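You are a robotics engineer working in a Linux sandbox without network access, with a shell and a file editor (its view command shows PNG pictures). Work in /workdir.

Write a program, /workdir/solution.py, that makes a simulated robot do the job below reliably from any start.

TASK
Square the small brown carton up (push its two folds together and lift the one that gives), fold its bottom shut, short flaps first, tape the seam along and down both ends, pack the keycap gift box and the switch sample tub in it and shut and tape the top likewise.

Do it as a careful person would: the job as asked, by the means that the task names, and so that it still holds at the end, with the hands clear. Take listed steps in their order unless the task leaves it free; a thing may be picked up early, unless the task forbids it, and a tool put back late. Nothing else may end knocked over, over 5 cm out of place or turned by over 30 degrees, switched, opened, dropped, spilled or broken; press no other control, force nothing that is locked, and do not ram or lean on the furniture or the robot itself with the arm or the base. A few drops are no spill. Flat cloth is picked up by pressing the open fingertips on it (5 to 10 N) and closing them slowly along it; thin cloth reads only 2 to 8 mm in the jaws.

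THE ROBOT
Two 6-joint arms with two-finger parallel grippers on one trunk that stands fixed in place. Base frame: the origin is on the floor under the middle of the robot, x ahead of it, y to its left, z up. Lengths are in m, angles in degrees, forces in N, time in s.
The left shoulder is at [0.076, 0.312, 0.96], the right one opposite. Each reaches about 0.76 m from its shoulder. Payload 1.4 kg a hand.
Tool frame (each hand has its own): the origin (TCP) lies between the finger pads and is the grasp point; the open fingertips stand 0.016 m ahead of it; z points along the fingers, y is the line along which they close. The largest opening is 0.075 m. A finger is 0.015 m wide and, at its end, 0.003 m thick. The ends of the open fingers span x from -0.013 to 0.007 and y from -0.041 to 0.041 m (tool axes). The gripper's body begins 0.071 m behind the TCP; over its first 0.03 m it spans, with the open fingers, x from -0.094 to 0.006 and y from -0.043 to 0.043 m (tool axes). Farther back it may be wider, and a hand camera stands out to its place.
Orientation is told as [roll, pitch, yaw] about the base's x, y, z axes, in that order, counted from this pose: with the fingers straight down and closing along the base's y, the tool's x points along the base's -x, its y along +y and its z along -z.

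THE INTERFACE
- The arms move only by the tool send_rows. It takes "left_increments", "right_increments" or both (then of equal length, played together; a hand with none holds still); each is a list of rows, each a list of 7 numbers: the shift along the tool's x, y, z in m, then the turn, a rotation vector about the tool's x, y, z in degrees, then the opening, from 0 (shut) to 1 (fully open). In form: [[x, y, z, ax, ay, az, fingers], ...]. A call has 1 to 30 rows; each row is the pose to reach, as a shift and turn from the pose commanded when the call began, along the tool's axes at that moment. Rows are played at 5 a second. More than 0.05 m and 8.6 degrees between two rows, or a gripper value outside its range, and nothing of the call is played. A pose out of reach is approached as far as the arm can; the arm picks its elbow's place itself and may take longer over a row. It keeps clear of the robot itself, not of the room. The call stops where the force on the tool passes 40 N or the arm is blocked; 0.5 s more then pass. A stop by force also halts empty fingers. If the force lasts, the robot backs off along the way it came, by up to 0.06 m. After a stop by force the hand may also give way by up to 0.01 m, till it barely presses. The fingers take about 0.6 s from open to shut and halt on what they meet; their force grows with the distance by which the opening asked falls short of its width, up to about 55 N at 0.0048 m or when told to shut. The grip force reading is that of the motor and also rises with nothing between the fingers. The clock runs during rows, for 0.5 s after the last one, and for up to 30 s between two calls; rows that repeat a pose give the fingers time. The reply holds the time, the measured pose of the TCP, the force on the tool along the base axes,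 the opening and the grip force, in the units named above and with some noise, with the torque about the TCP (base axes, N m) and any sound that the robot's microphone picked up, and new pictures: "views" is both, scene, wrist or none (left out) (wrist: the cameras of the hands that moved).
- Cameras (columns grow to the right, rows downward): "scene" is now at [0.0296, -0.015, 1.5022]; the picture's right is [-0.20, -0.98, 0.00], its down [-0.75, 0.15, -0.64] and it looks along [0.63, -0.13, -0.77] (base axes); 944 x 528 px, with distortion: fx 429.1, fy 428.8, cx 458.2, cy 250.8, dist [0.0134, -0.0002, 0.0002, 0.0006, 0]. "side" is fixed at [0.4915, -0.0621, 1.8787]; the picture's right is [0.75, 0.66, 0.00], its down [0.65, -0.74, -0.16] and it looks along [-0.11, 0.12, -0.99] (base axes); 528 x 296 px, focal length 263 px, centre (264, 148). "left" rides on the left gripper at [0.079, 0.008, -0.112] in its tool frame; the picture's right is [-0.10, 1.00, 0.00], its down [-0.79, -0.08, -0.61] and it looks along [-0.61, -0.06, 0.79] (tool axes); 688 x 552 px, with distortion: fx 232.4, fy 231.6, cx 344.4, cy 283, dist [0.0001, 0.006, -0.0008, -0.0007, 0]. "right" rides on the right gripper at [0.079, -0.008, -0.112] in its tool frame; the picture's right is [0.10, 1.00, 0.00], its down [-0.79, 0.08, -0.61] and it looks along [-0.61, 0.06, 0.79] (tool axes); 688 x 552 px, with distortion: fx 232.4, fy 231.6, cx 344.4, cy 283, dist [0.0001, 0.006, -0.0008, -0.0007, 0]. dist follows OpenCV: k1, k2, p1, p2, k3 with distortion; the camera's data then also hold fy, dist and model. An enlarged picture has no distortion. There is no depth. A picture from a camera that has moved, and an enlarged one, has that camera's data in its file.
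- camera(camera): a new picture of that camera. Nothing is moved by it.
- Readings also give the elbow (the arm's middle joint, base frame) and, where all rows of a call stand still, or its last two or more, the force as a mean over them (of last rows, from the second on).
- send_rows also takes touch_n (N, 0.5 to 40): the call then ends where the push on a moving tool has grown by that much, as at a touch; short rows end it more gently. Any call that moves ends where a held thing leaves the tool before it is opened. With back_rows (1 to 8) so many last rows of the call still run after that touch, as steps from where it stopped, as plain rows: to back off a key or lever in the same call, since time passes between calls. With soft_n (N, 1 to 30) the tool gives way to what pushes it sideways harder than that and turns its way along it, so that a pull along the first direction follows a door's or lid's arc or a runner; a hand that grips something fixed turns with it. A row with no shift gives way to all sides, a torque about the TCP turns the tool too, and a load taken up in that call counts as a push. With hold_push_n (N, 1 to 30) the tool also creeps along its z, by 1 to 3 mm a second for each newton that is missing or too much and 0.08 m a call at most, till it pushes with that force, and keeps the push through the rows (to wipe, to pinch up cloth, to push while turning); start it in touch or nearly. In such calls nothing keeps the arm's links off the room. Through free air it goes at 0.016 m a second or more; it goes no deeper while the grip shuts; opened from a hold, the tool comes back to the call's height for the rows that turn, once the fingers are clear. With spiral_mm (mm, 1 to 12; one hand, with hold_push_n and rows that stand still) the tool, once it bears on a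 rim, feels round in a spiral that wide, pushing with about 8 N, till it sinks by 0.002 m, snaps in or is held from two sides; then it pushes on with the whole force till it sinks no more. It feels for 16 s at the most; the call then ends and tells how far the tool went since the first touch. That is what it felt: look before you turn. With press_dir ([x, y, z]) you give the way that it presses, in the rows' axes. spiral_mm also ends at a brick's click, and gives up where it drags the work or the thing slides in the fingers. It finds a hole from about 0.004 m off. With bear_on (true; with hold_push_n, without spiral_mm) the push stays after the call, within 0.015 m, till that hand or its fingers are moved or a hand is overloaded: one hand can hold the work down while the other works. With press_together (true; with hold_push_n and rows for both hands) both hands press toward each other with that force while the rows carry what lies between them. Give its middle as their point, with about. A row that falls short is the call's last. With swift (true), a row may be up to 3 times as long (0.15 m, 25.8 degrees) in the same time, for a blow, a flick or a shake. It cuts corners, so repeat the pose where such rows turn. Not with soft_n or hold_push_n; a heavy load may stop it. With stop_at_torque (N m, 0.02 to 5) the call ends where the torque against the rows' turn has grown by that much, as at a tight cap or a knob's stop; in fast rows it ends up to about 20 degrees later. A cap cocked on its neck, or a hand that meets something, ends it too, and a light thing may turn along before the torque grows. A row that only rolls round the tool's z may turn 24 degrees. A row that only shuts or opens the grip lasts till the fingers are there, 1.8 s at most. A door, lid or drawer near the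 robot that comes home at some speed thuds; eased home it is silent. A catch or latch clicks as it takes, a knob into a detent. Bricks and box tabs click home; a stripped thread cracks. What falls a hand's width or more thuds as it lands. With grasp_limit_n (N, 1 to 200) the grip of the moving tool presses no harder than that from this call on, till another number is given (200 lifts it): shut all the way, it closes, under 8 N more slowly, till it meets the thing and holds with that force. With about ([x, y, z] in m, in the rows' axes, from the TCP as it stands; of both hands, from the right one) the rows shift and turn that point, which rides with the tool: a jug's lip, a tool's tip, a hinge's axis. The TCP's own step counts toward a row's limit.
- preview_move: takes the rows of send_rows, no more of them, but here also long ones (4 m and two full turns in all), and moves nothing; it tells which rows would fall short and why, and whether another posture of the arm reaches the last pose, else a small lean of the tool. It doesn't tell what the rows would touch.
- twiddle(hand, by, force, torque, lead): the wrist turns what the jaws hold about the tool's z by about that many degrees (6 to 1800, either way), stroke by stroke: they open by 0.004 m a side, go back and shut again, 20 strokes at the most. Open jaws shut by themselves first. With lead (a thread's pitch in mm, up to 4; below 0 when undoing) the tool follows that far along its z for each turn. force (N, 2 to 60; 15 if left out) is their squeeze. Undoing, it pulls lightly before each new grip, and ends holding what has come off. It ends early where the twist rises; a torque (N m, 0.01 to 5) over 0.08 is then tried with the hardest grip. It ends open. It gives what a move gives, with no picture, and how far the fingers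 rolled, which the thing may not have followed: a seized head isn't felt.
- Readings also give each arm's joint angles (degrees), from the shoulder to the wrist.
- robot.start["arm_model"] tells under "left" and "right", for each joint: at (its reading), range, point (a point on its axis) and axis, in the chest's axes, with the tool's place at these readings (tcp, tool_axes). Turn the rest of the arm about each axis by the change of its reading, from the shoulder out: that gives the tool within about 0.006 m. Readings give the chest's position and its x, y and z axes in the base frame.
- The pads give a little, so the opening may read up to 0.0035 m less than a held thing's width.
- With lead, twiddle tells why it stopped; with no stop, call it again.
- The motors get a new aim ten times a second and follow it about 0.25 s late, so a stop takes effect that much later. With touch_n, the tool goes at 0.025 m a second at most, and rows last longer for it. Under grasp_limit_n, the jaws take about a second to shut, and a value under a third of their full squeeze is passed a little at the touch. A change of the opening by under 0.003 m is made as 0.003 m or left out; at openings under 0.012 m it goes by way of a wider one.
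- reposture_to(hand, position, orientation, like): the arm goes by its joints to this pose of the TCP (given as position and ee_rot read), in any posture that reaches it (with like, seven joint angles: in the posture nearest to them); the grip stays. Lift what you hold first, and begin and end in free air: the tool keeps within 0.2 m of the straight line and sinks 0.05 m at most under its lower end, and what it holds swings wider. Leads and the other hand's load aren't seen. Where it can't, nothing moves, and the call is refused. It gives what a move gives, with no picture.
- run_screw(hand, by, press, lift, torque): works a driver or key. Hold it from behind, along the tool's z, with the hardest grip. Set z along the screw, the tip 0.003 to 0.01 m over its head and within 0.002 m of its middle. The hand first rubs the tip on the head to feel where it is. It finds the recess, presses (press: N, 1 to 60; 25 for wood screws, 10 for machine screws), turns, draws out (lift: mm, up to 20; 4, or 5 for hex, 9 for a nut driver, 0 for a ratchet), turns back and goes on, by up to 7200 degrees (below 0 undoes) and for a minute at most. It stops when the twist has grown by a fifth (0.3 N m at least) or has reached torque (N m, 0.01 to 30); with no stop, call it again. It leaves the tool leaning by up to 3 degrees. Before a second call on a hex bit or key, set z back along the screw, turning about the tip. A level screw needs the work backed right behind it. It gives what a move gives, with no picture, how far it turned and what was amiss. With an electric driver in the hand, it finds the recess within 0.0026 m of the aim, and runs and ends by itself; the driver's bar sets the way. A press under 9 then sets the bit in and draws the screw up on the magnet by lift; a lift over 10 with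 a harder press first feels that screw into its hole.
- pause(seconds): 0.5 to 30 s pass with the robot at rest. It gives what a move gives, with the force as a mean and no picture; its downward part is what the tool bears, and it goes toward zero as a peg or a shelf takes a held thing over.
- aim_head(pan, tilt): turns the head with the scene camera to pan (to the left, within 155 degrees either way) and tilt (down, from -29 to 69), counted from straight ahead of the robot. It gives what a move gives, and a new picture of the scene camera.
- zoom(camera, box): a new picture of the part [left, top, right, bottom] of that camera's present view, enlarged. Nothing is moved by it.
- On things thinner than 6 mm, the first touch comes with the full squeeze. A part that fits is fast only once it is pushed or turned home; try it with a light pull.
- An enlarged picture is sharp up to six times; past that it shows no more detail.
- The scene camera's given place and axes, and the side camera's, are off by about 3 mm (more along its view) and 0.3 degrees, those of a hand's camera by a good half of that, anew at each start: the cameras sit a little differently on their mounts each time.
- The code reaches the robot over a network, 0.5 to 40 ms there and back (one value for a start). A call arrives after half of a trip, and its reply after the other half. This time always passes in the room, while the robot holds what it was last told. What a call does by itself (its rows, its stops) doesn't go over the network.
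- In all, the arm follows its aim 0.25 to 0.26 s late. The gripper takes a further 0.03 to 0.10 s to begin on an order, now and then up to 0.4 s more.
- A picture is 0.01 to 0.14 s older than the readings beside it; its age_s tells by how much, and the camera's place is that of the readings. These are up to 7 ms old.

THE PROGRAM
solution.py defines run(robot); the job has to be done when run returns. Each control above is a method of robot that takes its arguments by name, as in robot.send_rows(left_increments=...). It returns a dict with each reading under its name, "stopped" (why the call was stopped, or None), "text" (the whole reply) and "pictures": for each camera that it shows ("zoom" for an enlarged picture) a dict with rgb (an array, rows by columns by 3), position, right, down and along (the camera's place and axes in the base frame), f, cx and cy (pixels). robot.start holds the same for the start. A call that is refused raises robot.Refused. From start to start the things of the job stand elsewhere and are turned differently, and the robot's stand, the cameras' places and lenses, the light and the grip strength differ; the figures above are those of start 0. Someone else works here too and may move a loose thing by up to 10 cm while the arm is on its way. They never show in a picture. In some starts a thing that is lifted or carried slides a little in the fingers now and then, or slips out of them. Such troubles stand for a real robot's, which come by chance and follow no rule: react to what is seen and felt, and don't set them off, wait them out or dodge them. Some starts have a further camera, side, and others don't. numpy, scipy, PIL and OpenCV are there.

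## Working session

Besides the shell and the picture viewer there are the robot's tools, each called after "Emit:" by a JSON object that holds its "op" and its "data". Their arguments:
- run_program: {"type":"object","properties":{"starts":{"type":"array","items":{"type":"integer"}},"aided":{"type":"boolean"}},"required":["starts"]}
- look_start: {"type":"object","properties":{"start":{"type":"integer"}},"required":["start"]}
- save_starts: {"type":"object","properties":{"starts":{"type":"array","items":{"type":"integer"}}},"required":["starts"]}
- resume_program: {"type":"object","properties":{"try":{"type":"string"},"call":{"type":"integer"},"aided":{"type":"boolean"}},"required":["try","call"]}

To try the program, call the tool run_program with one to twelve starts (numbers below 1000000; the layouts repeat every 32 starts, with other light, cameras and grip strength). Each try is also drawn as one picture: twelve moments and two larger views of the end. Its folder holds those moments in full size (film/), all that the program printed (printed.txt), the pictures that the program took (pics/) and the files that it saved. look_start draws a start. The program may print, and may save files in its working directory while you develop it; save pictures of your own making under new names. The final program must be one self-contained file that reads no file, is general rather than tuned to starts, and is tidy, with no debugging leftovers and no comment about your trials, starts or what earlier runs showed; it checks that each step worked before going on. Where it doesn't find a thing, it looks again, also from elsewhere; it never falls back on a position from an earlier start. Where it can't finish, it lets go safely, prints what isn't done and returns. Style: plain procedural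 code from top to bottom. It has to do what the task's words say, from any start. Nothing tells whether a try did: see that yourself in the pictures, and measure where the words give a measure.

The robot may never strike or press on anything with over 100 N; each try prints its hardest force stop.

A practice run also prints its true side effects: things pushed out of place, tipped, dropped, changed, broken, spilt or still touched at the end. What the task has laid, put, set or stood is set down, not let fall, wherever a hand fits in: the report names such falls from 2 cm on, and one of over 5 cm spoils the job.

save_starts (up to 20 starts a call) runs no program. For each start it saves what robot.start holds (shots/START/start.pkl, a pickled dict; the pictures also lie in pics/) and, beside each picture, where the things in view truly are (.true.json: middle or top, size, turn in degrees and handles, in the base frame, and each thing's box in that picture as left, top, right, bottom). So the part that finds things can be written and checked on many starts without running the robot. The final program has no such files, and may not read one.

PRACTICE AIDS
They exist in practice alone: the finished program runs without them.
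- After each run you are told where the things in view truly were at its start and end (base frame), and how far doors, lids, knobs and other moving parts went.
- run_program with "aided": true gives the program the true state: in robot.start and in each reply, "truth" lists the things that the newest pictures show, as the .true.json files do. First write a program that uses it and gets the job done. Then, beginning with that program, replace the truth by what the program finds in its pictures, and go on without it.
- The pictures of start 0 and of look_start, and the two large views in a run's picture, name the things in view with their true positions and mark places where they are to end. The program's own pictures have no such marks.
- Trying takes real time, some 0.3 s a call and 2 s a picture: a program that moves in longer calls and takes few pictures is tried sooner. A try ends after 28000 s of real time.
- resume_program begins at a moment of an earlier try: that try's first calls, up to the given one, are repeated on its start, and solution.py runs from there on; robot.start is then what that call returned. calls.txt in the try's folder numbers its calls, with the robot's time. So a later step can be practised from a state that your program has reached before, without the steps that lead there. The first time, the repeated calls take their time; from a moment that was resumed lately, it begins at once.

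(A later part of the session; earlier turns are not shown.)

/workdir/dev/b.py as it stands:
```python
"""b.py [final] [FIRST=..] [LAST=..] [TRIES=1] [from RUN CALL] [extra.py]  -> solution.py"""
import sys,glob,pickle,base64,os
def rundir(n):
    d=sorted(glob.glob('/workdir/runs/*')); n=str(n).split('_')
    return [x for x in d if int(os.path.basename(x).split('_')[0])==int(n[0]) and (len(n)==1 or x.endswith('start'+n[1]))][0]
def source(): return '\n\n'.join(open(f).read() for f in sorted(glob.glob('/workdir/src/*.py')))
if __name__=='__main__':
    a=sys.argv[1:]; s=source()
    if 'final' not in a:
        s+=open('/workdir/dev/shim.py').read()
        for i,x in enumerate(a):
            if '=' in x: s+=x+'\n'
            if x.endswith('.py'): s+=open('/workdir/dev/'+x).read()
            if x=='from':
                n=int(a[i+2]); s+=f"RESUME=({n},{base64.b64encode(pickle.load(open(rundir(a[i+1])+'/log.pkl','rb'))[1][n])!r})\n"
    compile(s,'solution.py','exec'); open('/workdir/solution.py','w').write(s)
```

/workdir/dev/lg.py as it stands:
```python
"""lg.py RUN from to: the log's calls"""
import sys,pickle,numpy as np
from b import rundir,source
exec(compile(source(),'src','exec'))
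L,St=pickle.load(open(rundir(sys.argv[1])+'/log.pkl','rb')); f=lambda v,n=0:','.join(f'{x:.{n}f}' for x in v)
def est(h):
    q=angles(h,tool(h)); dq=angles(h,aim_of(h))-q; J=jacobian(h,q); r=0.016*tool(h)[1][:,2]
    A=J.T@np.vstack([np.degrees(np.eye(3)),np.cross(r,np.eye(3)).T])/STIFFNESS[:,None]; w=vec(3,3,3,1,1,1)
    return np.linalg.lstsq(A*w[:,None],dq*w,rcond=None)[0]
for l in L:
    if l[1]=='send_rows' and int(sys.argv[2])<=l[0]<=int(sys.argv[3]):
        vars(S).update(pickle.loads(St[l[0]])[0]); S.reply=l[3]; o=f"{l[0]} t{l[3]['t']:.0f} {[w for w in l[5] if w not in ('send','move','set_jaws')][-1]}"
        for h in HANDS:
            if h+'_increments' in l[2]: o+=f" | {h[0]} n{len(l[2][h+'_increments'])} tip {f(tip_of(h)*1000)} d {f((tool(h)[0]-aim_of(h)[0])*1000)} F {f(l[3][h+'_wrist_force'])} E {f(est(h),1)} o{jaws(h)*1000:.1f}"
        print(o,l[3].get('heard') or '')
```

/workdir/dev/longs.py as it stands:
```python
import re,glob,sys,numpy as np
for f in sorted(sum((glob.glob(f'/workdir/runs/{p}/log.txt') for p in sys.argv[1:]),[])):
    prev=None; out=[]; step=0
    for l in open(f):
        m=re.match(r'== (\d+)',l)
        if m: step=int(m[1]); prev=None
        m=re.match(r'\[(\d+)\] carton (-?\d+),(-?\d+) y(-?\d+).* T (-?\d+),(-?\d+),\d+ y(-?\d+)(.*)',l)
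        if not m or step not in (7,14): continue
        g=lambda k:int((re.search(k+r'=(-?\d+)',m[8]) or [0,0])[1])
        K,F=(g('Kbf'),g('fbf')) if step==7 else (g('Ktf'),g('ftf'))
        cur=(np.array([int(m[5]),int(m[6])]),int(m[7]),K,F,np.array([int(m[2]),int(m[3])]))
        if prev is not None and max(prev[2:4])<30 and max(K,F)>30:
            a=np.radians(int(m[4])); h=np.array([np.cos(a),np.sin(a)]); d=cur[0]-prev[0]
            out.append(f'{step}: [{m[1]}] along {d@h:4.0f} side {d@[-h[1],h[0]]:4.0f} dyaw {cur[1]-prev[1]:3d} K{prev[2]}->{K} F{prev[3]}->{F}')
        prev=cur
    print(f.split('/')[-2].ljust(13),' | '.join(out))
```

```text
truly, parts that move: small brown carton back bottom flap turns from 90 (shut) to 0 (open) degrees: 0 at the start, -11.4 to 90.4 on the way, 90 at the end; small brown carton front bottom flap turns from 90 (shut) to 0 (open) degrees: 0 at the start, -4 to 90.4 on the way, 90 at the end; small brown carton left bottom flap turns from 90 (shut) to 0 (open) degrees: 0 at the start, -0.6 to 152.7 on the way, 89.7 at the end; small brown carton back wall turns from 90 (shut) to 0 (open) degrees: 178 at the start, 45 to 178 on the way, 92.5 at the end; small brown carton left wall turns from 90 (shut) to 0 (open) degrees: 2 at the start, 2 to 135 on the way, 87.5 at the end; small brown carton back top flap turns from 90 (shut) to 0 (open) degrees: 0 at the start, -4.1 to 90.4 on the way, 90.3 at the end; small brown carton front top flap turns from 90 (shut) to 0 (open) degrees: 0 at the start, -9 to 90.4 on the way, 90.4 at the end; small brown carton left top flap turns from 90 (shut) to 0 (open) degrees: 0 at the start, -1.6 to 155.5 on the way, 93.9 at the end
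(9:341) [341] >> ["left hand out of reach, approached as far as the arm can: row 1 (row 1: the arm can't take that pose from this posture; short by 0.0 m and 3.0 degrees)"]
(12:398) ! in carton gift box [ 44.   1. -27.] y6 n398 tub [-26.  -7. -27.] y82 n398 Kbf=90 fbf=90 lbf=90 rbf=90 ltf=94 rtf=92 Kw=92 lw=88 rw=88
(16:511) == END [511] t1002

start 106: the program ran to its end; ended at 1014 s after 516 calls; force stops 0; side effects: none; picture: runs/099_start106/film.png
truly, at the start (base frame, m): small brown carton middle [0.446, -0.005, 0.742], turned -85.0 degrees; keycap gift box middle [0.473, 0.261, 0.758], turned 171.0 degrees; small brown carton inside top [0.402, -0.009, 0.818], turned -85.0 degrees; switch sample tub middle [0.609, 0.171, 0.761], turned 23.0 degrees; small brown carton front bottom flap middle [0.358, -0.013, 0.742], turned to 0.0 degrees (shut 90.0, open 0.0); small brown carton back bottom flap middle [0.371, -0.163, 0.751], turned to 0.0 degrees (shut 90.0, open 0.0); small brown carton left bottom flap middle [0.359, 0.022, 0.748], turned to 0.0 degrees (shut 90.0, open 0.0); small brown carton back wall middle [0.46, -0.155, 0.751], turned to 178.0 degrees (shut 90.0, open 0.0); small brown carton left wall middle [0.443, 0.03, 0.748], turned to 2.0 degrees (shut 90.0, open 0.0); folded green t-shirt middle [0.486, 0.614, 0.77], turned -89.0 degrees; folded green t-shirt middle [0.483, 0.605, 0.75], turned -91.0 degrees; small brown carton front top flap middle [0.535, 0.002, 0.742], turned to 0.0 degrees (shut 90.0, open 0.0); small brown carton back top flap middle [0.548, -0.147, 0.751], turned to 0.0 degrees (shut 90.0, open 0.0); small brown carton left top flap middle [0.528, 0.037, 0.748], turned to 0.0 degrees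 (shut 90.0, open 0.0)
truly, at the end (base frame, m): small brown carton middle [0.485, -0.053, 0.792], turned -37.0 degrees; keycap gift box middle [0.466, -0.08, 0.765], turned 144.0 degrees; small brown carton inside top [0.438, -0.114, 0.748], turned -37.0 degrees; switch sample tub middle [0.426, -0.136, 0.765], turned -14.0 degrees; small brown carton back wall middle [0.397, -0.179, 0.792], turned to 92.6 degrees (shut 90.0, open 0.0); small brown carton back top flap middle [0.42, -0.149, 0.843], turned to 90.3 degrees (shut 90.0, open 0.0); folded green t-shirt middle [0.486, 0.614, 0.77], turned -89.0 degrees; small brown carton right top flap middle [0.498, -0.162, 0.839], turned to 90.4 degrees (shut 90.0, open 0.0); folded green t-shirt middle [0.483, 0.605, 0.75], turned -91.0 degrees; teal tape gun middle [0.553, -0.419, 0.769], turned 8.0 degrees; small brown carton left top flap middle [0.383, -0.07, 0.838], turned to 92.0 degrees (shut 90.0, open 0.0); small brown carton right wall middle [0.53, -0.184, 0.792], turned to 87.4 degrees (shut 90.0, open 0.0); small brown carton back bottom flap middle [0.42, -0.149, 0.742], turned to 90.0 degrees (shut 90.0, open 0.0); small brown carton front top flap middle [0.462, -0.083, 0.843], turned to 90.4 degrees (shut 90.0, open 0.0); small brown carton left wall middle [0.352, -0.048, 0.792], turned to 87.4 degrees (shut 90.0, open 0.0)
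truly, parts that move: small brown carton front bottom flap turns from 90 (shut) to 0 (open) degrees: 0 at the start, -6 to 90.4 on the way, 90 at the end; small brown carton back bottom flap turns from 90 (shut) to 0 (open) degrees: 0 at the start, -18.7 to 90.4 on the way, 90 at the end; small brown carton left bottom flap turns from 90 (shut) to 0 (open) degrees: 0 at the start, -0.9 to 151.1 on the way, 89.7 at the end; small brown carton back wall turns from 90 (shut) to 0 (open) degrees: 178 at the start, 45 to 178 on the way, 92.6 at the end; small brown carton left wall turns from 90 (shut) to 0 (open) degrees: 2 at the start, 2 to 135 on the way, 87.4 at the end; small brown carton front top flap turns from 90 (shut) to 0 (open) degrees: 0 at the start, -6.8 to 90.4 on the way, 90.4 at the end; small brown carton back top flap turns from 90 (shut) to 0 (open) degrees: 0 at the start, -4.5 to 90.3 on the way, 90.3 at the end; small brown carton left top flap turns from 90 (shut) to 0 (open) degrees: 0 at the start, 0 to 152.3 on the way, 92 at the end
(10:327) While packing the gift box: the left hand has no hold of the gift box.
(12:403) ! in carton gift box [ 44.  -2. -27.] y1 n403 tub [-23.  -4. -27.] y24 n403 Kbf=90 fbf=90 lbf=90 rbf=90 ltf=93 rtf=92 Kw=93 lw=87 rw=87
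(16:516) == END [516] t1014

start 107: the program ran to its end; ended at 999 s after 511 calls; force stops 0; side effects: none; picture: runs/099_start107/film.png
truly, at the start (base frame, m): keycap gift box middle [0.583, 0.149, 0.758], turned -166.0 degrees; small brown carton inside top [0.46, -0.036, 0.818], turned -97.0 degrees; switch sample tub middle [0.447, 0.144, 0.761], turned -8.0 degrees; small brown carton left bottom flap middle [0.425, 0.004, 0.748], turned to 0.0 degrees (shut 90.0, open 0.0); small brown carton front bottom flap middle [0.417, -0.03, 0.742], turned to 0.0 degrees (shut 90.0, open 0.0); small brown carton left wall middle [0.509, -0.007, 0.748], turned to 2.0 degrees (shut 90.0, open 0.0); small brown carton right bottom flap middle [0.397, -0.214, 0.744], turned to -0.0 degrees (shut 90.0, open 0.0); small brown carton back bottom flap middle [0.398, -0.179, 0.751], turned to 0.0 degrees (shut 90.0, open 0.0); small brown carton left top flap middle [0.593, -0.017, 0.748], turned to 0.0 degrees (shut 90.0, open 0.0); teal tape gun middle [0.574, -0.456, 0.769], turned 3.0 degrees; small brown carton front top flap middle [0.593, -0.053, 0.742], turned to 0.0 degrees (shut 90.0, open 0.0); small brown carton back wall middle [0.486, -0.19, 0.751], turned to 178.0 degrees (shut 90.0, open 0.0); folded green t-shirt middle [0.486, 0.564, 0.77], turned -89.0 degrees; folded green t-shirt middle [0.483, 0.555, 0.75], turned -91.0 degrees; small brown carton right top flap middle [0.566, -0.236, 0.744], turned to -0.0 degrees (shut 90.0, open 0.0)
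truly, at the end (base frame, m): small brown carton middle [0.491, -0.049, 0.792], turned -38.0 degrees; keycap gift box middle [0.474, -0.076, 0.765], turned 140.0 degrees; small brown carton inside top [0.444, -0.109, 0.748], turned -38.0 degrees; switch sample tub middle [0.432, -0.131, 0.765], turned -46.0 degrees; folded green t-shirt middle [0.486, 0.564, 0.77], turned -89.0 degrees; small brown carton back wall middle [0.401, -0.173, 0.792], turned to 92.5 degrees (shut 90.0, open 0.0); small brown carton back top flap middle [0.425, -0.143, 0.843], turned to 90.3 degrees (shut 90.0, open 0.0); folded green t-shirt middle [0.483, 0.555, 0.75], turned -91.0 degrees; small brown carton right top flap middle [0.503, -0.158, 0.838], turned to 91.2 degrees (shut 90.0, open 0.0); teal tape gun middle [0.568, -0.451, 0.769], turned 3.0 degrees; small brown carton right wall middle [0.534, -0.18, 0.792], turned to 87.5 degrees (shut 90.0, open 0.0); small brown carton left top flap middle [0.389, -0.064, 0.836], turned to 94.9 degrees (shut 90.0, open 0.0); small brown carton back bottom flap middle [0.425, -0.143, 0.742], turned to 90.0 degrees (shut 90.0, open 0.0); small brown carton front top flap middle [0.468, -0.079, 0.843], turned to 90.4 degrees (shut 90.0, open 0.0); small brown carton left wall middle [0.358, -0.042, 0.792], turned to 87.5 degrees (shut 90.0, open 0.0)
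truly, parts that move: small brown carton left bottom flap turns from 90 (shut) to 0 (open) degrees: 0 at the start, 0 to 156.2 on the way, 89.7 at the end; small brown carton front bottom flap turns from 90 (shut) to 0 (open) degrees: 0 at the start, -0.7 to 90.4 on the way, 90 at the end; small brown carton left wall turns from 90 (shut) to 0 (open) degrees: 2 at the start, 2 to 135 on the way, 87.5 at the end; small brown carton right bottom flap turns from 90 (shut) to 0 (open) degrees: -0 at the start, -0 to 151.6 on the way, 89.9 at the end; small brown carton back bottom flap turns from 90 (shut) to 0 (open) degrees: 0 at the start, -11.6 to 90.4 on the way, 90 at the end; small brown carton left top flap turns from 90 (shut) to 0 (open) degrees: 0 at the start, 0 to 157.5 on the way, 94.9 at the end; small brown carton front top flap turns from 90 (shut) to 0 (open) degrees: 0 at the start, -8.5 to 90.4 on the way, 90.4 at the end; small brown carton back wall turns from 90 (shut) to 0 (open) degrees: 178 at the start, 45 to 178 on the way, 92.5 at the end
(12:399) ! in carton gift box [ 45.  -3. -27.] y-2 n399 tub [-24.  -5. -27.] y-8 n399 Kbf=90 fbf=90 lbf=90 rbf=90 ltf=95 rtf=91 Kw=93 lw=87 rw=87
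(16:511) == END [511] t999

start 108: the program ran to its end; ended at 1155 s after 596 calls; force stops 0; side effects: none; picture: runs/099_start108/film.png
truly, at the start (base frame, m): small brown carton middle [0.474, -0.109, 0.742], turned -98.0 degrees; keycap gift box middle [0.605, 0.106, 0.758], turned 85.0 degrees; small brown carton inside top [0.43, -0.103, 0.818], turned -98.0 degrees; switch sample tub middle [0.49, 0.088, 0.761], turned -166.0 degrees; small brown carton back bottom flap middle [0.366, -0.246, 0.751], turned to 0.0 degrees (shut 90.0, open 0.0); small brown carton front bottom flap middle [0.386, -0.097, 0.742], turned to 0.0 degrees (shut 90.0, open 0.0); small brown carton left bottom flap middle [0.395, -0.063, 0.748], turned to 0.0 degrees (shut 90.0, open 0.0); small brown carton back wall middle [0.454, -0.258, 0.751], turned to 178.0 degrees (shut 90.0, open 0.0); small brown carton left wall middle [0.479, -0.075, 0.748], turned to 2.0 degrees (shut 90.0, open 0.0); small brown carton back top flap middle [0.542, -0.27, 0.751], turned to 0.0 degrees (shut 90.0, open 0.0); small brown carton front top flap middle [0.562, -0.121, 0.742], turned to 0.0 degrees (shut 90.0, open 0.0); folded green t-shirt middle [0.486, 0.414, 0.77], turned -89.0 degrees; small brown carton left top flap middle [0.563, -0.086, 0.748], turned to 0.0 degrees (shut 90.0, open 0.0); folded green t-shirt middle [0.483, 0.405, 0.75], turned -91.0 degrees
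truly, at the end (base frame, m): small brown carton middle [0.489, -0.051, 0.792], turned -36.0 degrees; keycap gift box middle [0.472, -0.079, 0.765], turned -34.0 degrees; small brown carton inside top [0.444, -0.113, 0.748], turned -36.0 degrees; switch sample tub middle [0.433, -0.137, 0.765], turned 142.0 degrees; folded green t-shirt middle [0.486, 0.414, 0.77], turned -89.0 degrees; folded green t-shirt middle [0.483, 0.405, 0.75], turned -91.0 degrees; small brown carton back wall middle [0.404, -0.179, 0.792], turned to 92.5 degrees (shut 90.0, open 0.0); small brown carton back top flap middle [0.426, -0.148, 0.843], turned to 90.3 degrees (shut 90.0, open 0.0); small brown carton right top flap middle [0.505, -0.16, 0.838], turned to 91.7 degrees (shut 90.0, open 0.0); teal tape gun middle [0.525, -0.576, 0.769], turned 0.0 degrees; small brown carton left top flap middle [0.388, -0.07, 0.837], turned to 93.1 degrees (shut 90.0, open 0.0); small brown carton right wall middle [0.536, -0.181, 0.792], turned to 87.5 degrees (shut 90.0, open 0.0); small brown carton back bottom flap middle [0.426, -0.148, 0.742], turned to 90.0 degrees (shut 90.0, open 0.0); small brown carton front top flap middle [0.467, -0.082, 0.843], turned to 90.4 degrees (shut 90.0, open 0.0); small brown carton left wall middle [0.356, -0.049, 0.792], turned to 87.5 degrees (shut 90.0, open 0.0)
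truly, parts that move: small brown carton back bottom flap turns from 90 (shut) to 0 (open) degrees: 0 at the start, -11.6 to 90.4 on the way, 90 at the end; small brown carton front bottom flap turns from 90 (shut) to 0 (open) degrees: 0 at the start, -2.2 to 90.4 on the way, 90 at the end; small brown carton left bottom flap turns from 90 (shut) to 0 (open) degrees: 0 at the start, -1.1 to 155 on the way, 89.7 at the end; small brown carton back wall turns from 90 (shut) to 0 (open) degrees: 178 at the start, 45 to 178 on the way, 92.5 at the end; small brown carton left wall turns from 90 (shut) to 0 (open) degrees: 2 at the start, 2 to 135 on the way, 87.5 at the end; small brown carton back top flap turns from 90 (shut) to 0 (open) degrees: 0 at the start, -5.3 to 90.4 on the way, 90.3 at the end; small brown carton front top flap turns from 90 (shut) to 0 (open) degrees: 0 at the start, -8.6 to 90.4 on the way, 90.4 at the end; small brown carton left top flap turns from 90 (shut) to 0 (open) degrees: 0 at the start, 0 to 154.4 on the way, 93.1 at the end
(1:49) While making room: a move was stopped (stopped in row 19 (left hand): the held thing left the tool; the commanded pose is now the measured one).
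(7:270) While shutting and taping the bottom: the roller does not get over the end.
(10:415) While packing the gift box: a move was stopped (stopped in row 4 (left hand): the held thing left the tool; the commanded pose is now the measured one).
(12:484) ! in carton gift box [ 44.  -2. -27.] y2 n484 tub [-25.  -5. -27.] y-2 n484 Kbf=90 fbf=90 lbf=90 rbf=90 ltf=93 rtf=92 Kw=93 lw=87 rw=87
(16:596) == END [596] t1155

start 109: the program ran to its end; ended at 987 s after 513 calls; force stops 0; side effects: none; picture: runs/099_start109/film.png
truly, at the start (base frame, m): small brown carton middle [0.442, -0.211, 0.742], turned -94.0 degrees; keycap gift box middle [0.478, 0.118, 0.758], turned 12.0 degrees; small brown carton inside top [0.397, -0.208, 0.818], turned -94.0 degrees; switch sample tub middle [0.404, 0.019, 0.761], turned -163.0 degrees; folded green t-shirt middle [0.436, 0.415, 0.77], turned -89.0 degrees; folded green t-shirt middle [0.433, 0.405, 0.75], turned -91.0 degrees; small brown carton front bottom flap middle [0.353, -0.205, 0.742], turned to 0.0 degrees (shut 90.0, open 0.0); small brown carton back bottom flap middle [0.342, -0.354, 0.751], turned to 0.0 degrees (shut 90.0, open 0.0); small brown carton left bottom flap middle [0.36, -0.17, 0.748], turned to 0.0 degrees (shut 90.0, open 0.0); small brown carton back wall middle [0.43, -0.361, 0.751], turned to 178.0 degrees (shut 90.0, open 0.0); small brown carton left wall middle [0.444, -0.176, 0.748], turned to 2.0 degrees (shut 90.0, open 0.0); small brown carton front top flap middle [0.53, -0.218, 0.742], turned to 0.0 degrees (shut 90.0, open 0.0); small brown carton back top flap middle [0.519, -0.368, 0.751], turned to 0.0 degrees (shut 90.0, open 0.0); small brown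 carton left top flap middle [0.529, -0.183, 0.748], turned to 0.0 degrees (shut 90.0, open 0.0); green t-shirt middle [0.504, 0.75, 0.742], its own corners (two of the hem, then the upper outer ends) [[0.321, 0.615, 0.742], [0.322, 0.884, 0.745], [0.591, 0.959, 0.743], [0.591, 0.541, 0.743]], the middle of its top edge [0.664, 0.75, 0.742], 100% lying open; mould leaflet middle [0.721, 0.26, 0.873], turned 90.0 degrees
truly, at the end (base frame, m): small brown carton middle [0.491, -0.08, 0.792], turned -45.0 degrees; keycap gift box middle [0.469, -0.104, 0.765], turned -45.0 degrees; small brown carton inside top [0.437, -0.134, 0.748], turned -45.0 degrees; switch sample tub middle [0.424, -0.157, 0.765], turned 155.0 degrees; folded green t-shirt middle [0.436, 0.415, 0.77], turned -89.0 degrees; folded green t-shirt middle [0.433, 0.405, 0.75], turned -91.0 degrees
truly, parts that move: small brown carton front bottom flap turns from 90 (shut) to 0 (open) degrees: 0 at the start, -2.8 to 90.4 on the way, 90 at the end; small brown carton back bottom flap turns from 90 (shut) to 0 (open) degrees: 0 at the start, -11.9 to 90.4 on the way, 90 at the end; small brown carton left bottom flap turns from 90 (shut) to 0 (open) degrees: 0 at the start, -0.7 to 153.3 on the way, 89.7 at the end; small brown carton back wall turns from 90 (shut) to 0 (open) degrees: 178 at the start, 45 to 178 on the way, 92.6 at the end; small brown carton left wall turns from 90 (shut) to 0 (open) degrees: 2 at the start, 2 to 135 on the way, 87.4 at the end; small brown carton front top flap turns from 90 (shut) to 0 (open) degrees: 0 at the start, -9 to 90.4 on the way, 90.4 at the end; small brown carton back top flap turns from 90 (shut) to 0 (open) degrees: 0 at the start, -4.4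 to 90.4 on the way, 90.3 at the end; small brown carton left top flap turns from 90 (shut) to 0 (open) degrees: 0 at the start, 0 to 155.2 on the way, 93.7 at the end
(12:398) ! in carton gift box [ 45.  -2. -27.] y0 n398 tub [-25.  -8. -27.] y20 n398 Kbf=90 fbf=90 lbf=90 rbf=90 ltf=94 rtf=92 Kw=93 lw=87 rw=87
(16:513) == END [513] t987

start 110: the program ran to its end; ended at 1046 s after 528 calls; force stops 0; side effects: none; picture: runs/099_start110/film.png
truly, at the start (base frame, m): small brown carton middle [0.405, -0.125, 0.742], turned -90.0 degrees; keycap gift box middle [0.445, 0.097, 0.758], turned -132.0 degrees; small brown carton inside top [0.36, -0.125, 0.818], turned -90.0 degrees; switch sample tub middle [0.281, 0.104, 0.761], turned 153.0 degrees; small brown carton back bottom flap middle [0.316, -0.275, 0.751], turned to 0.0 degrees (shut 90.0, open 0.0); small brown carton front bottom flap middle [0.316, -0.125, 0.742], turned to 0.0 degrees (shut 90.0, open 0.0); small brown carton back wall middle [0.405, -0.275, 0.751], turned to 178.0 degrees (shut 90.0, open 0.0); small brown carton left bottom flap middle [0.32, -0.09, 0.748], turned to 0.0 degrees (shut 90.0, open 0.0); small brown carton left wall middle [0.405, -0.09, 0.748], turned to 2.0 degrees (shut 90.0, open 0.0); folded green t-shirt middle [0.386, 0.464, 0.77], turned -89.0 degrees; folded green t-shirt middle [0.383, 0.455, 0.75], turned -91.0 degrees; small brown carton back top flap middle [0.494, -0.275, 0.751], turned to 0.0 degrees (shut 90.0, open 0.0); small brown carton front top flap middle [0.494, -0.125, 0.742], turned to 0.0 degrees (shut 90.0, open 0.0); small brown carton left top flap middle [0.49, -0.09, 0.748], turned to 0.0 degrees (shut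 90.0, open 0.0); macro pad leaflet middle [0.671, -0.25, 0.873], turned 90.0 degrees; teal tape gun middle [0.444, -0.541, 0.769], turned 10.0 degrees
truly, at the end (base frame, m): small brown carton middle [0.479, -0.105, 0.792], turned -50.0 degrees; keycap gift box middle [0.456, -0.127, 0.765], turned 129.0 degrees; small brown carton inside top [0.42, -0.154, 0.748], turned -50.0 degrees; switch sample tub middle [0.406, -0.176, 0.765], turned 104.0 degrees; folded green t-shirt middle [0.386, 0.464, 0.77], turned -89.0 degrees; folded green t-shirt middle [0.383, 0.455, 0.75], turned -91.0 degrees; small brown carton back top flap middle [0.395, -0.184, 0.843], turned to 90.3 degrees (shut 90.0, open 0.0); small brown carton back wall middle [0.365, -0.208, 0.792], turned to 92.6 degrees (shut 90.0, open 0.0); teal tape gun middle [0.438, -0.54, 0.769], turned 9.0 degrees; small brown carton right top flap middle [0.468, -0.214, 0.838], turned to 91.8 degrees (shut 90.0, open 0.0); small brown carton right wall middle [0.494, -0.242, 0.792], turned to 87.4 degrees (shut 90.0, open 0.0); small brown carton front top flap middle [0.45, -0.129, 0.843], turned to 90.4 degrees (shut 90.0, open 0.0); small brown carton left top flap middle [0.376, -0.099, 0.837], turned to 93.7 degrees (shut 90.0, open 0.0); small brown carton back bottom flap middle [0.395, -0.184, 0.742], turned to 90.0 degrees (shut 90.0, open 0.0); small brown carton left wall middle [0.35, -0.071, 0.792], turned to 87.4 degrees (shut 90.0, open 0.0); small brown carton left bottom flap middle [0.376, -0.099, 0.745], turned to 89.7 degrees (shut 90.0, open 0.0)
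truly, parts that move: small brown carton back bottom flap turns from 90 (shut) to 0 (open) degrees: 0 at the start, -11.7 to 90.4 on the way, 90 at the end; small brown carton front bottom flap turns from 90 (shut) to 0 (open) degrees: 0 at the start, -2.5 to 90.4 on the way, 90 at the end; small brown carton back wall turns from 90 (shut) to 0 (open) degrees: 178 at the start, 45 to 178 on the way, 92.6 at the end; small brown carton left bottom flap turns from 90 (shut) to 0 (open) degrees: 0 at the start, -0.2 to 155.4 on the way, 89.7 at the end; small brown carton left wall turns from 90 (shut) to 0 (open) degrees: 2 at the start, 2 to 135 on the way, 87.4 at the end; small brown carton back top flap turns from 90 (shut) to 0 (open) degrees: 0 at the start, -5.6 to 90.4 on the way, 90.3 at the end; small brown carton front top flap turns from 90 (shut) to 0 (open) degrees: 0 at the start, -9.6 to 90.4 on the way, 90.4 at the end; small brown carton left top flap turns from 90 (shut) to 0 (open) degrees: 0 at the start, 0 to 155.3 on the way, 93.7 at the end
(12:416) ! in carton gift box [ 45.  -3. -27.] y-1 n416 tub [-25.  -8. -27.] y-27 n416 Kbf=90 fbf=90 lbf=90 rbf=90 ltf=94 rtf=92 Kw=93 lw=87 rw=87
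(16:528) == END [528] t1046

start 111: the program ran to its end; ended at 1068 s after 539 calls; force stops 0; side effects: none; picture: runs/099_start111/film.png
truly, at the start (base frame, m): small brown carton middle [0.528, -0.202, 0.742], turned -98.0 degrees; keycap gift box middle [0.555, 0.028, 0.758], turned 103.0 degrees; small brown carton inside top [0.484, -0.196, 0.818], turned -98.0 degrees; switch sample tub middle [0.497, 0.143, 0.761], turned -79.0 degrees; small brown carton back bottom flap middle [0.42, -0.338, 0.751], turned to 0.0 degrees (shut 90.0, open 0.0); small brown carton front bottom flap middle [0.44, -0.19, 0.742], turned to 0.0 degrees (shut 90.0, open 0.0); small brown carton back wall middle [0.508, -0.35, 0.751], turned to 178.0 degrees (shut 90.0, open 0.0); small brown carton left bottom flap middle [0.449, -0.156, 0.748], turned to 0.0 degrees (shut 90.0, open 0.0); small brown carton left wall middle [0.533, -0.167, 0.748], turned to 2.0 degrees (shut 90.0, open 0.0); folded green t-shirt middle [0.536, 0.414, 0.77], turned -89.0 degrees; small brown carton back top flap middle [0.596, -0.363, 0.751], turned to 0.0 degrees (shut 90.0, open 0.0); folded green t-shirt middle [0.533, 0.405, 0.75], turned -91.0 degrees; small brown carton front top flap middle [0.616, -0.214, 0.742], turned to 0.0 degrees (shut 90.0, open 0.0); small brown carton left top flap middle [0.617, -0.179, 0.748], turned to 0.0 degrees (shut 90.0, open 0.0); teal tape gun middle [0.6, -0.604, 0.769], turned 4.0 degrees
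truly, at the end (base frame, m): small brown carton middle [0.536, -0.047, 0.792], turned -38.0 degrees; keycap gift box middle [0.52, -0.073, 0.765], turned 144.0 degrees; small brown carton inside top [0.49, -0.108, 0.748], turned -38.0 degrees; switch sample tub middle [0.481, -0.131, 0.765], turned -161.0 degrees
truly, parts that move: small brown carton back bottom flap turns from 90 (shut) to 0 (open) degrees: 0 at the start, -9 to 90.4 on the way, 90 at the end; small brown carton front bottom flap turns from 90 (shut) to 0 (open) degrees: 0 at the start, -0.7 to 90.4 on the way, 90 at the end; small brown carton back wall turns from 90 (shut) to 0 (open) degrees: 178 at the start, 45 to 178 on the way, 92.5 at the end; small brown carton left bottom flap turns from 90 (shut) to 0 (open) degrees: 0 at the start, 0 to 154.6 on the way, 89.7 at the end; small brown carton left wall turns from 90 (shut) to 0 (open) degrees: 2 at the start, 2 to 135 on the way, 87.5 at the end; small brown carton back top flap turns from 90 (shut) to 0 (open) degrees: 0 at the start, -4.8 to 90.4 on the way, 90.3 at the end; small brown carton front top flap turns from 90 (shut) to 0 (open) degrees: 0 at the start, -7.4 to 90.4 on the way, 90.4 at the end; small brown carton left top flap turns from 90 (shut) to 0 (open) degrees: 0 at the start, -1.5 to 157.4 on the way, 95.1 at the end
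(10:341) While packing the gift box: a move was stopped (stopped in row 6 (left hand): the force on the tool changed by as much as was asked; the commanded pose now lies on the row's line, as far along as the tool got).
(10:373) While packing the gift box: the gift box is not to be seen in the carton.
(11:400) [400] >> ['the left forearm leant on something, up to 6 N']
(11:401) [401] >> ['the left forearm leant on something, up to 6 N']
(11:402) [402] >> ['the left forearm leant on something, up to 5 N']
(12:423) ! in carton gift box [ 46.  -4. -27.] y2 n423 tub [-23.  -8. -27.] y57 n423 Kbf=90 fbf=90 lbf=90 rbf=90 ltf=95 rtf=92 Kw=92 lw=88 rw=88
(16:539) == END [539] t1068
```

```bash
cd /workdir
cd dev; python3 longs.py '099*'; python3 lg.py 99_101 230 264 | cut -c1-170; grep -E "^\[(23[0-9]|2[4-6][0-9])\]" ../runs/099_start101/log.txt | cut -c1-150
```

```text
099_start100  7: [224] along   -6 side   -1 dyaw   0 K18->42 F17->43 | 14: [431] along   -2 side    1 dyaw   0 K16->40 F17->43
099_start101  7: [224] along   -6 side    1 dyaw   2 K17->41 F17->43
099_start102  7: [241] along  -12 side    1 dyaw   3 K17->39 F17->44 | 14: [450] along   -3 side    0 dyaw   1 K17->40 F17->43
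099_start103  7: [228] along  -30 side    6 dyaw   7 K17->21 F16->45
099_start104  7: [225] along   -6 side    1 dyaw   1 K18->42 F17->42 | 14: [434] along   -2 side    1 dyaw   0 K16->40 F18->44
099_start105  7: [233] along   -4 side   -1 dyaw   1 K17->42 F17->43 | 14: [441] along   -1 side    0 dyaw   0 K17->40 F17->43
099_start106  7: [208] along   -5 side   -0 dyaw   1 K17->42 F17->42 | 14: [446] along   -4 side   -0 dyaw   1 K16->40 F18->44
099_start107  7: [234] along   -6 side    1 dyaw   1 K17->43 F17->43 | 14: [442] along   -2 side   -1 dyaw   1 K17->40 F17->44
099_start108  7: [225] along   -4 side   -0 dyaw   2 K17->45 F17->43 | 14: [527] along   -2 side    1 dyaw   0 K16->41 F18->44
099_start109  7: [234] along   -6 side   -1 dyaw   0 K17->44 F17->43 | 14: [441] along   -3 side   -0 dyaw   0 K17->40 F18->45
099_start110  7: [234] along  -11 side    1 dyaw   2 K17->40 F17->43 | 14: [459] along   -6 side   -0 dyaw   1 K16->40 F18->45
099_start111  7: [225] along   -6 side    0 dyaw   2 K16->42 F17->42 | 14: [466] along   -2 side   -0 dyaw   1 K16->39 F18->46
231 t473 travel | r n19 tip 450,-578,825 d 0,1,1 F -3,4,0 E 0.7,0.3,-0.9 o45.0 
233 t474 travel | r n1 tip 451,-579,811 d 0,-0,2 F 0,0,1 E 1.4,0.6,-2.0 o45.0 
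235 t477 grip_gun | r n4 tip 451,-578,755 d 0,0,1 F 0,-0,0 E 0.7,0.4,-1.0 o45.0 
236 t478 shut_on | r n1 tip 451,-578,755 d 1,0,1 F 1,-2,1 E 0.3,0.2,-0.5 o21.8 
238 t480 take_gun | r n7 tip 452,-579,835 d -7,-3,-9 F 3,-5,-6 E 0.6,1.0,4.0 o21.8 
239 t484 travel | r n30 tip 570,-427,1045 d 0,0,0 F 0,0,-1 E 0.0,0.0,0.0 o0.0 thud
241 t488 back_away | l n3 tip 366,-68,946 d -3,2,-6 F 3,-4,2 E -0.6,0.9,3.8 o36.8 
242 t489 back_away | l n3 tip 349,-53,973 d -6,6,-8 F 2,-2,-0 E 0.3,-0.1,4.0 o36.7 
243 t490 release | r n1 tip 570,-427,1045 d 0,-0,0 F 0,1,1 E 0.1,0.0,-0.0 o61.7 
244 t494 travel | l n17 tip 300,428,1018 d 0,0,0 F 3,1,2 E 0.0,0.0,0.0 o36.7 
245 t495 travel | l n2 tip 303,420,1004 d -1,-1,0 F 3,-0,2 E 0.2,0.1,-0.3 o36.7 
247 t498 travel | l n7 tip 171,581,1013 d 0,-2,-1 F -0,-3,-3 E -0.2,-0.1,2.0 o36.7 
248 t501 travel | r n12 tip 172,-583,1014 d 1,-0,-0 F 2,-3,2 E -0.3,-0.0,0.8 o61.7 
250 t503 travel | r n6 tip 295,-437,994 d -0,0,-0 F -1,-1,-1 E -0.0,0.0,0.5 o61.7 
254 t509 travel | r n6 tip 172,-583,1014 d 1,-0,0 F -2,4,-1 E -0.1,0.1,-0.3 o61.7 
256 t511 travel | r n6 tip 295,-437,994 d 1,0,-0 F 3,-2,2 E -0.0,-0.1,0.5 o61.7 
260 t517 travel | r n6 tip 171,-584,1015 d -1,-1,0 F -0,-1,1 E 0.1,0.0,-0.7 o61.7 
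262 t519 travel | r n6 tip 294,-438,994 d -1,-0,-0 F 3,-2,1 E 0.0,-0.1,0.3 o61.7 
[230] gun 477,-544 y29 v.97 e.88 c.91 T 477,-539,769 y29
[232] w gun 479,-550 y33 v.45 e.76 c.39 T 477,-539,769 y29
[234] w gun 471,-539 y12 v.45 e.79 c.40 T 477,-539,769 y29
[246] gun 369,-650 y45 v.48 e.26 c.01 T 691,-403,771 y110 t3
[249] gun 571,-483 y76 v1.00 e.29 c.06
[251] w gun 474,-653 y-3 v.15 e.69 c.01
[253] gun 485,-666 y29 v.31 e.26 c.01
[255] gun 572,-482 y76 v1.00 e.30 c.06
[257] w gun 473,-644 y1 v.15 e.68 c.01
[259] gun 481,-657 y25 v.27 e.24 c.00
[261] gun 571,-484 y77 v1.00 e.32 c.06
[263] w gun 508,-577 y-1 v.08 e.90 c.02
```

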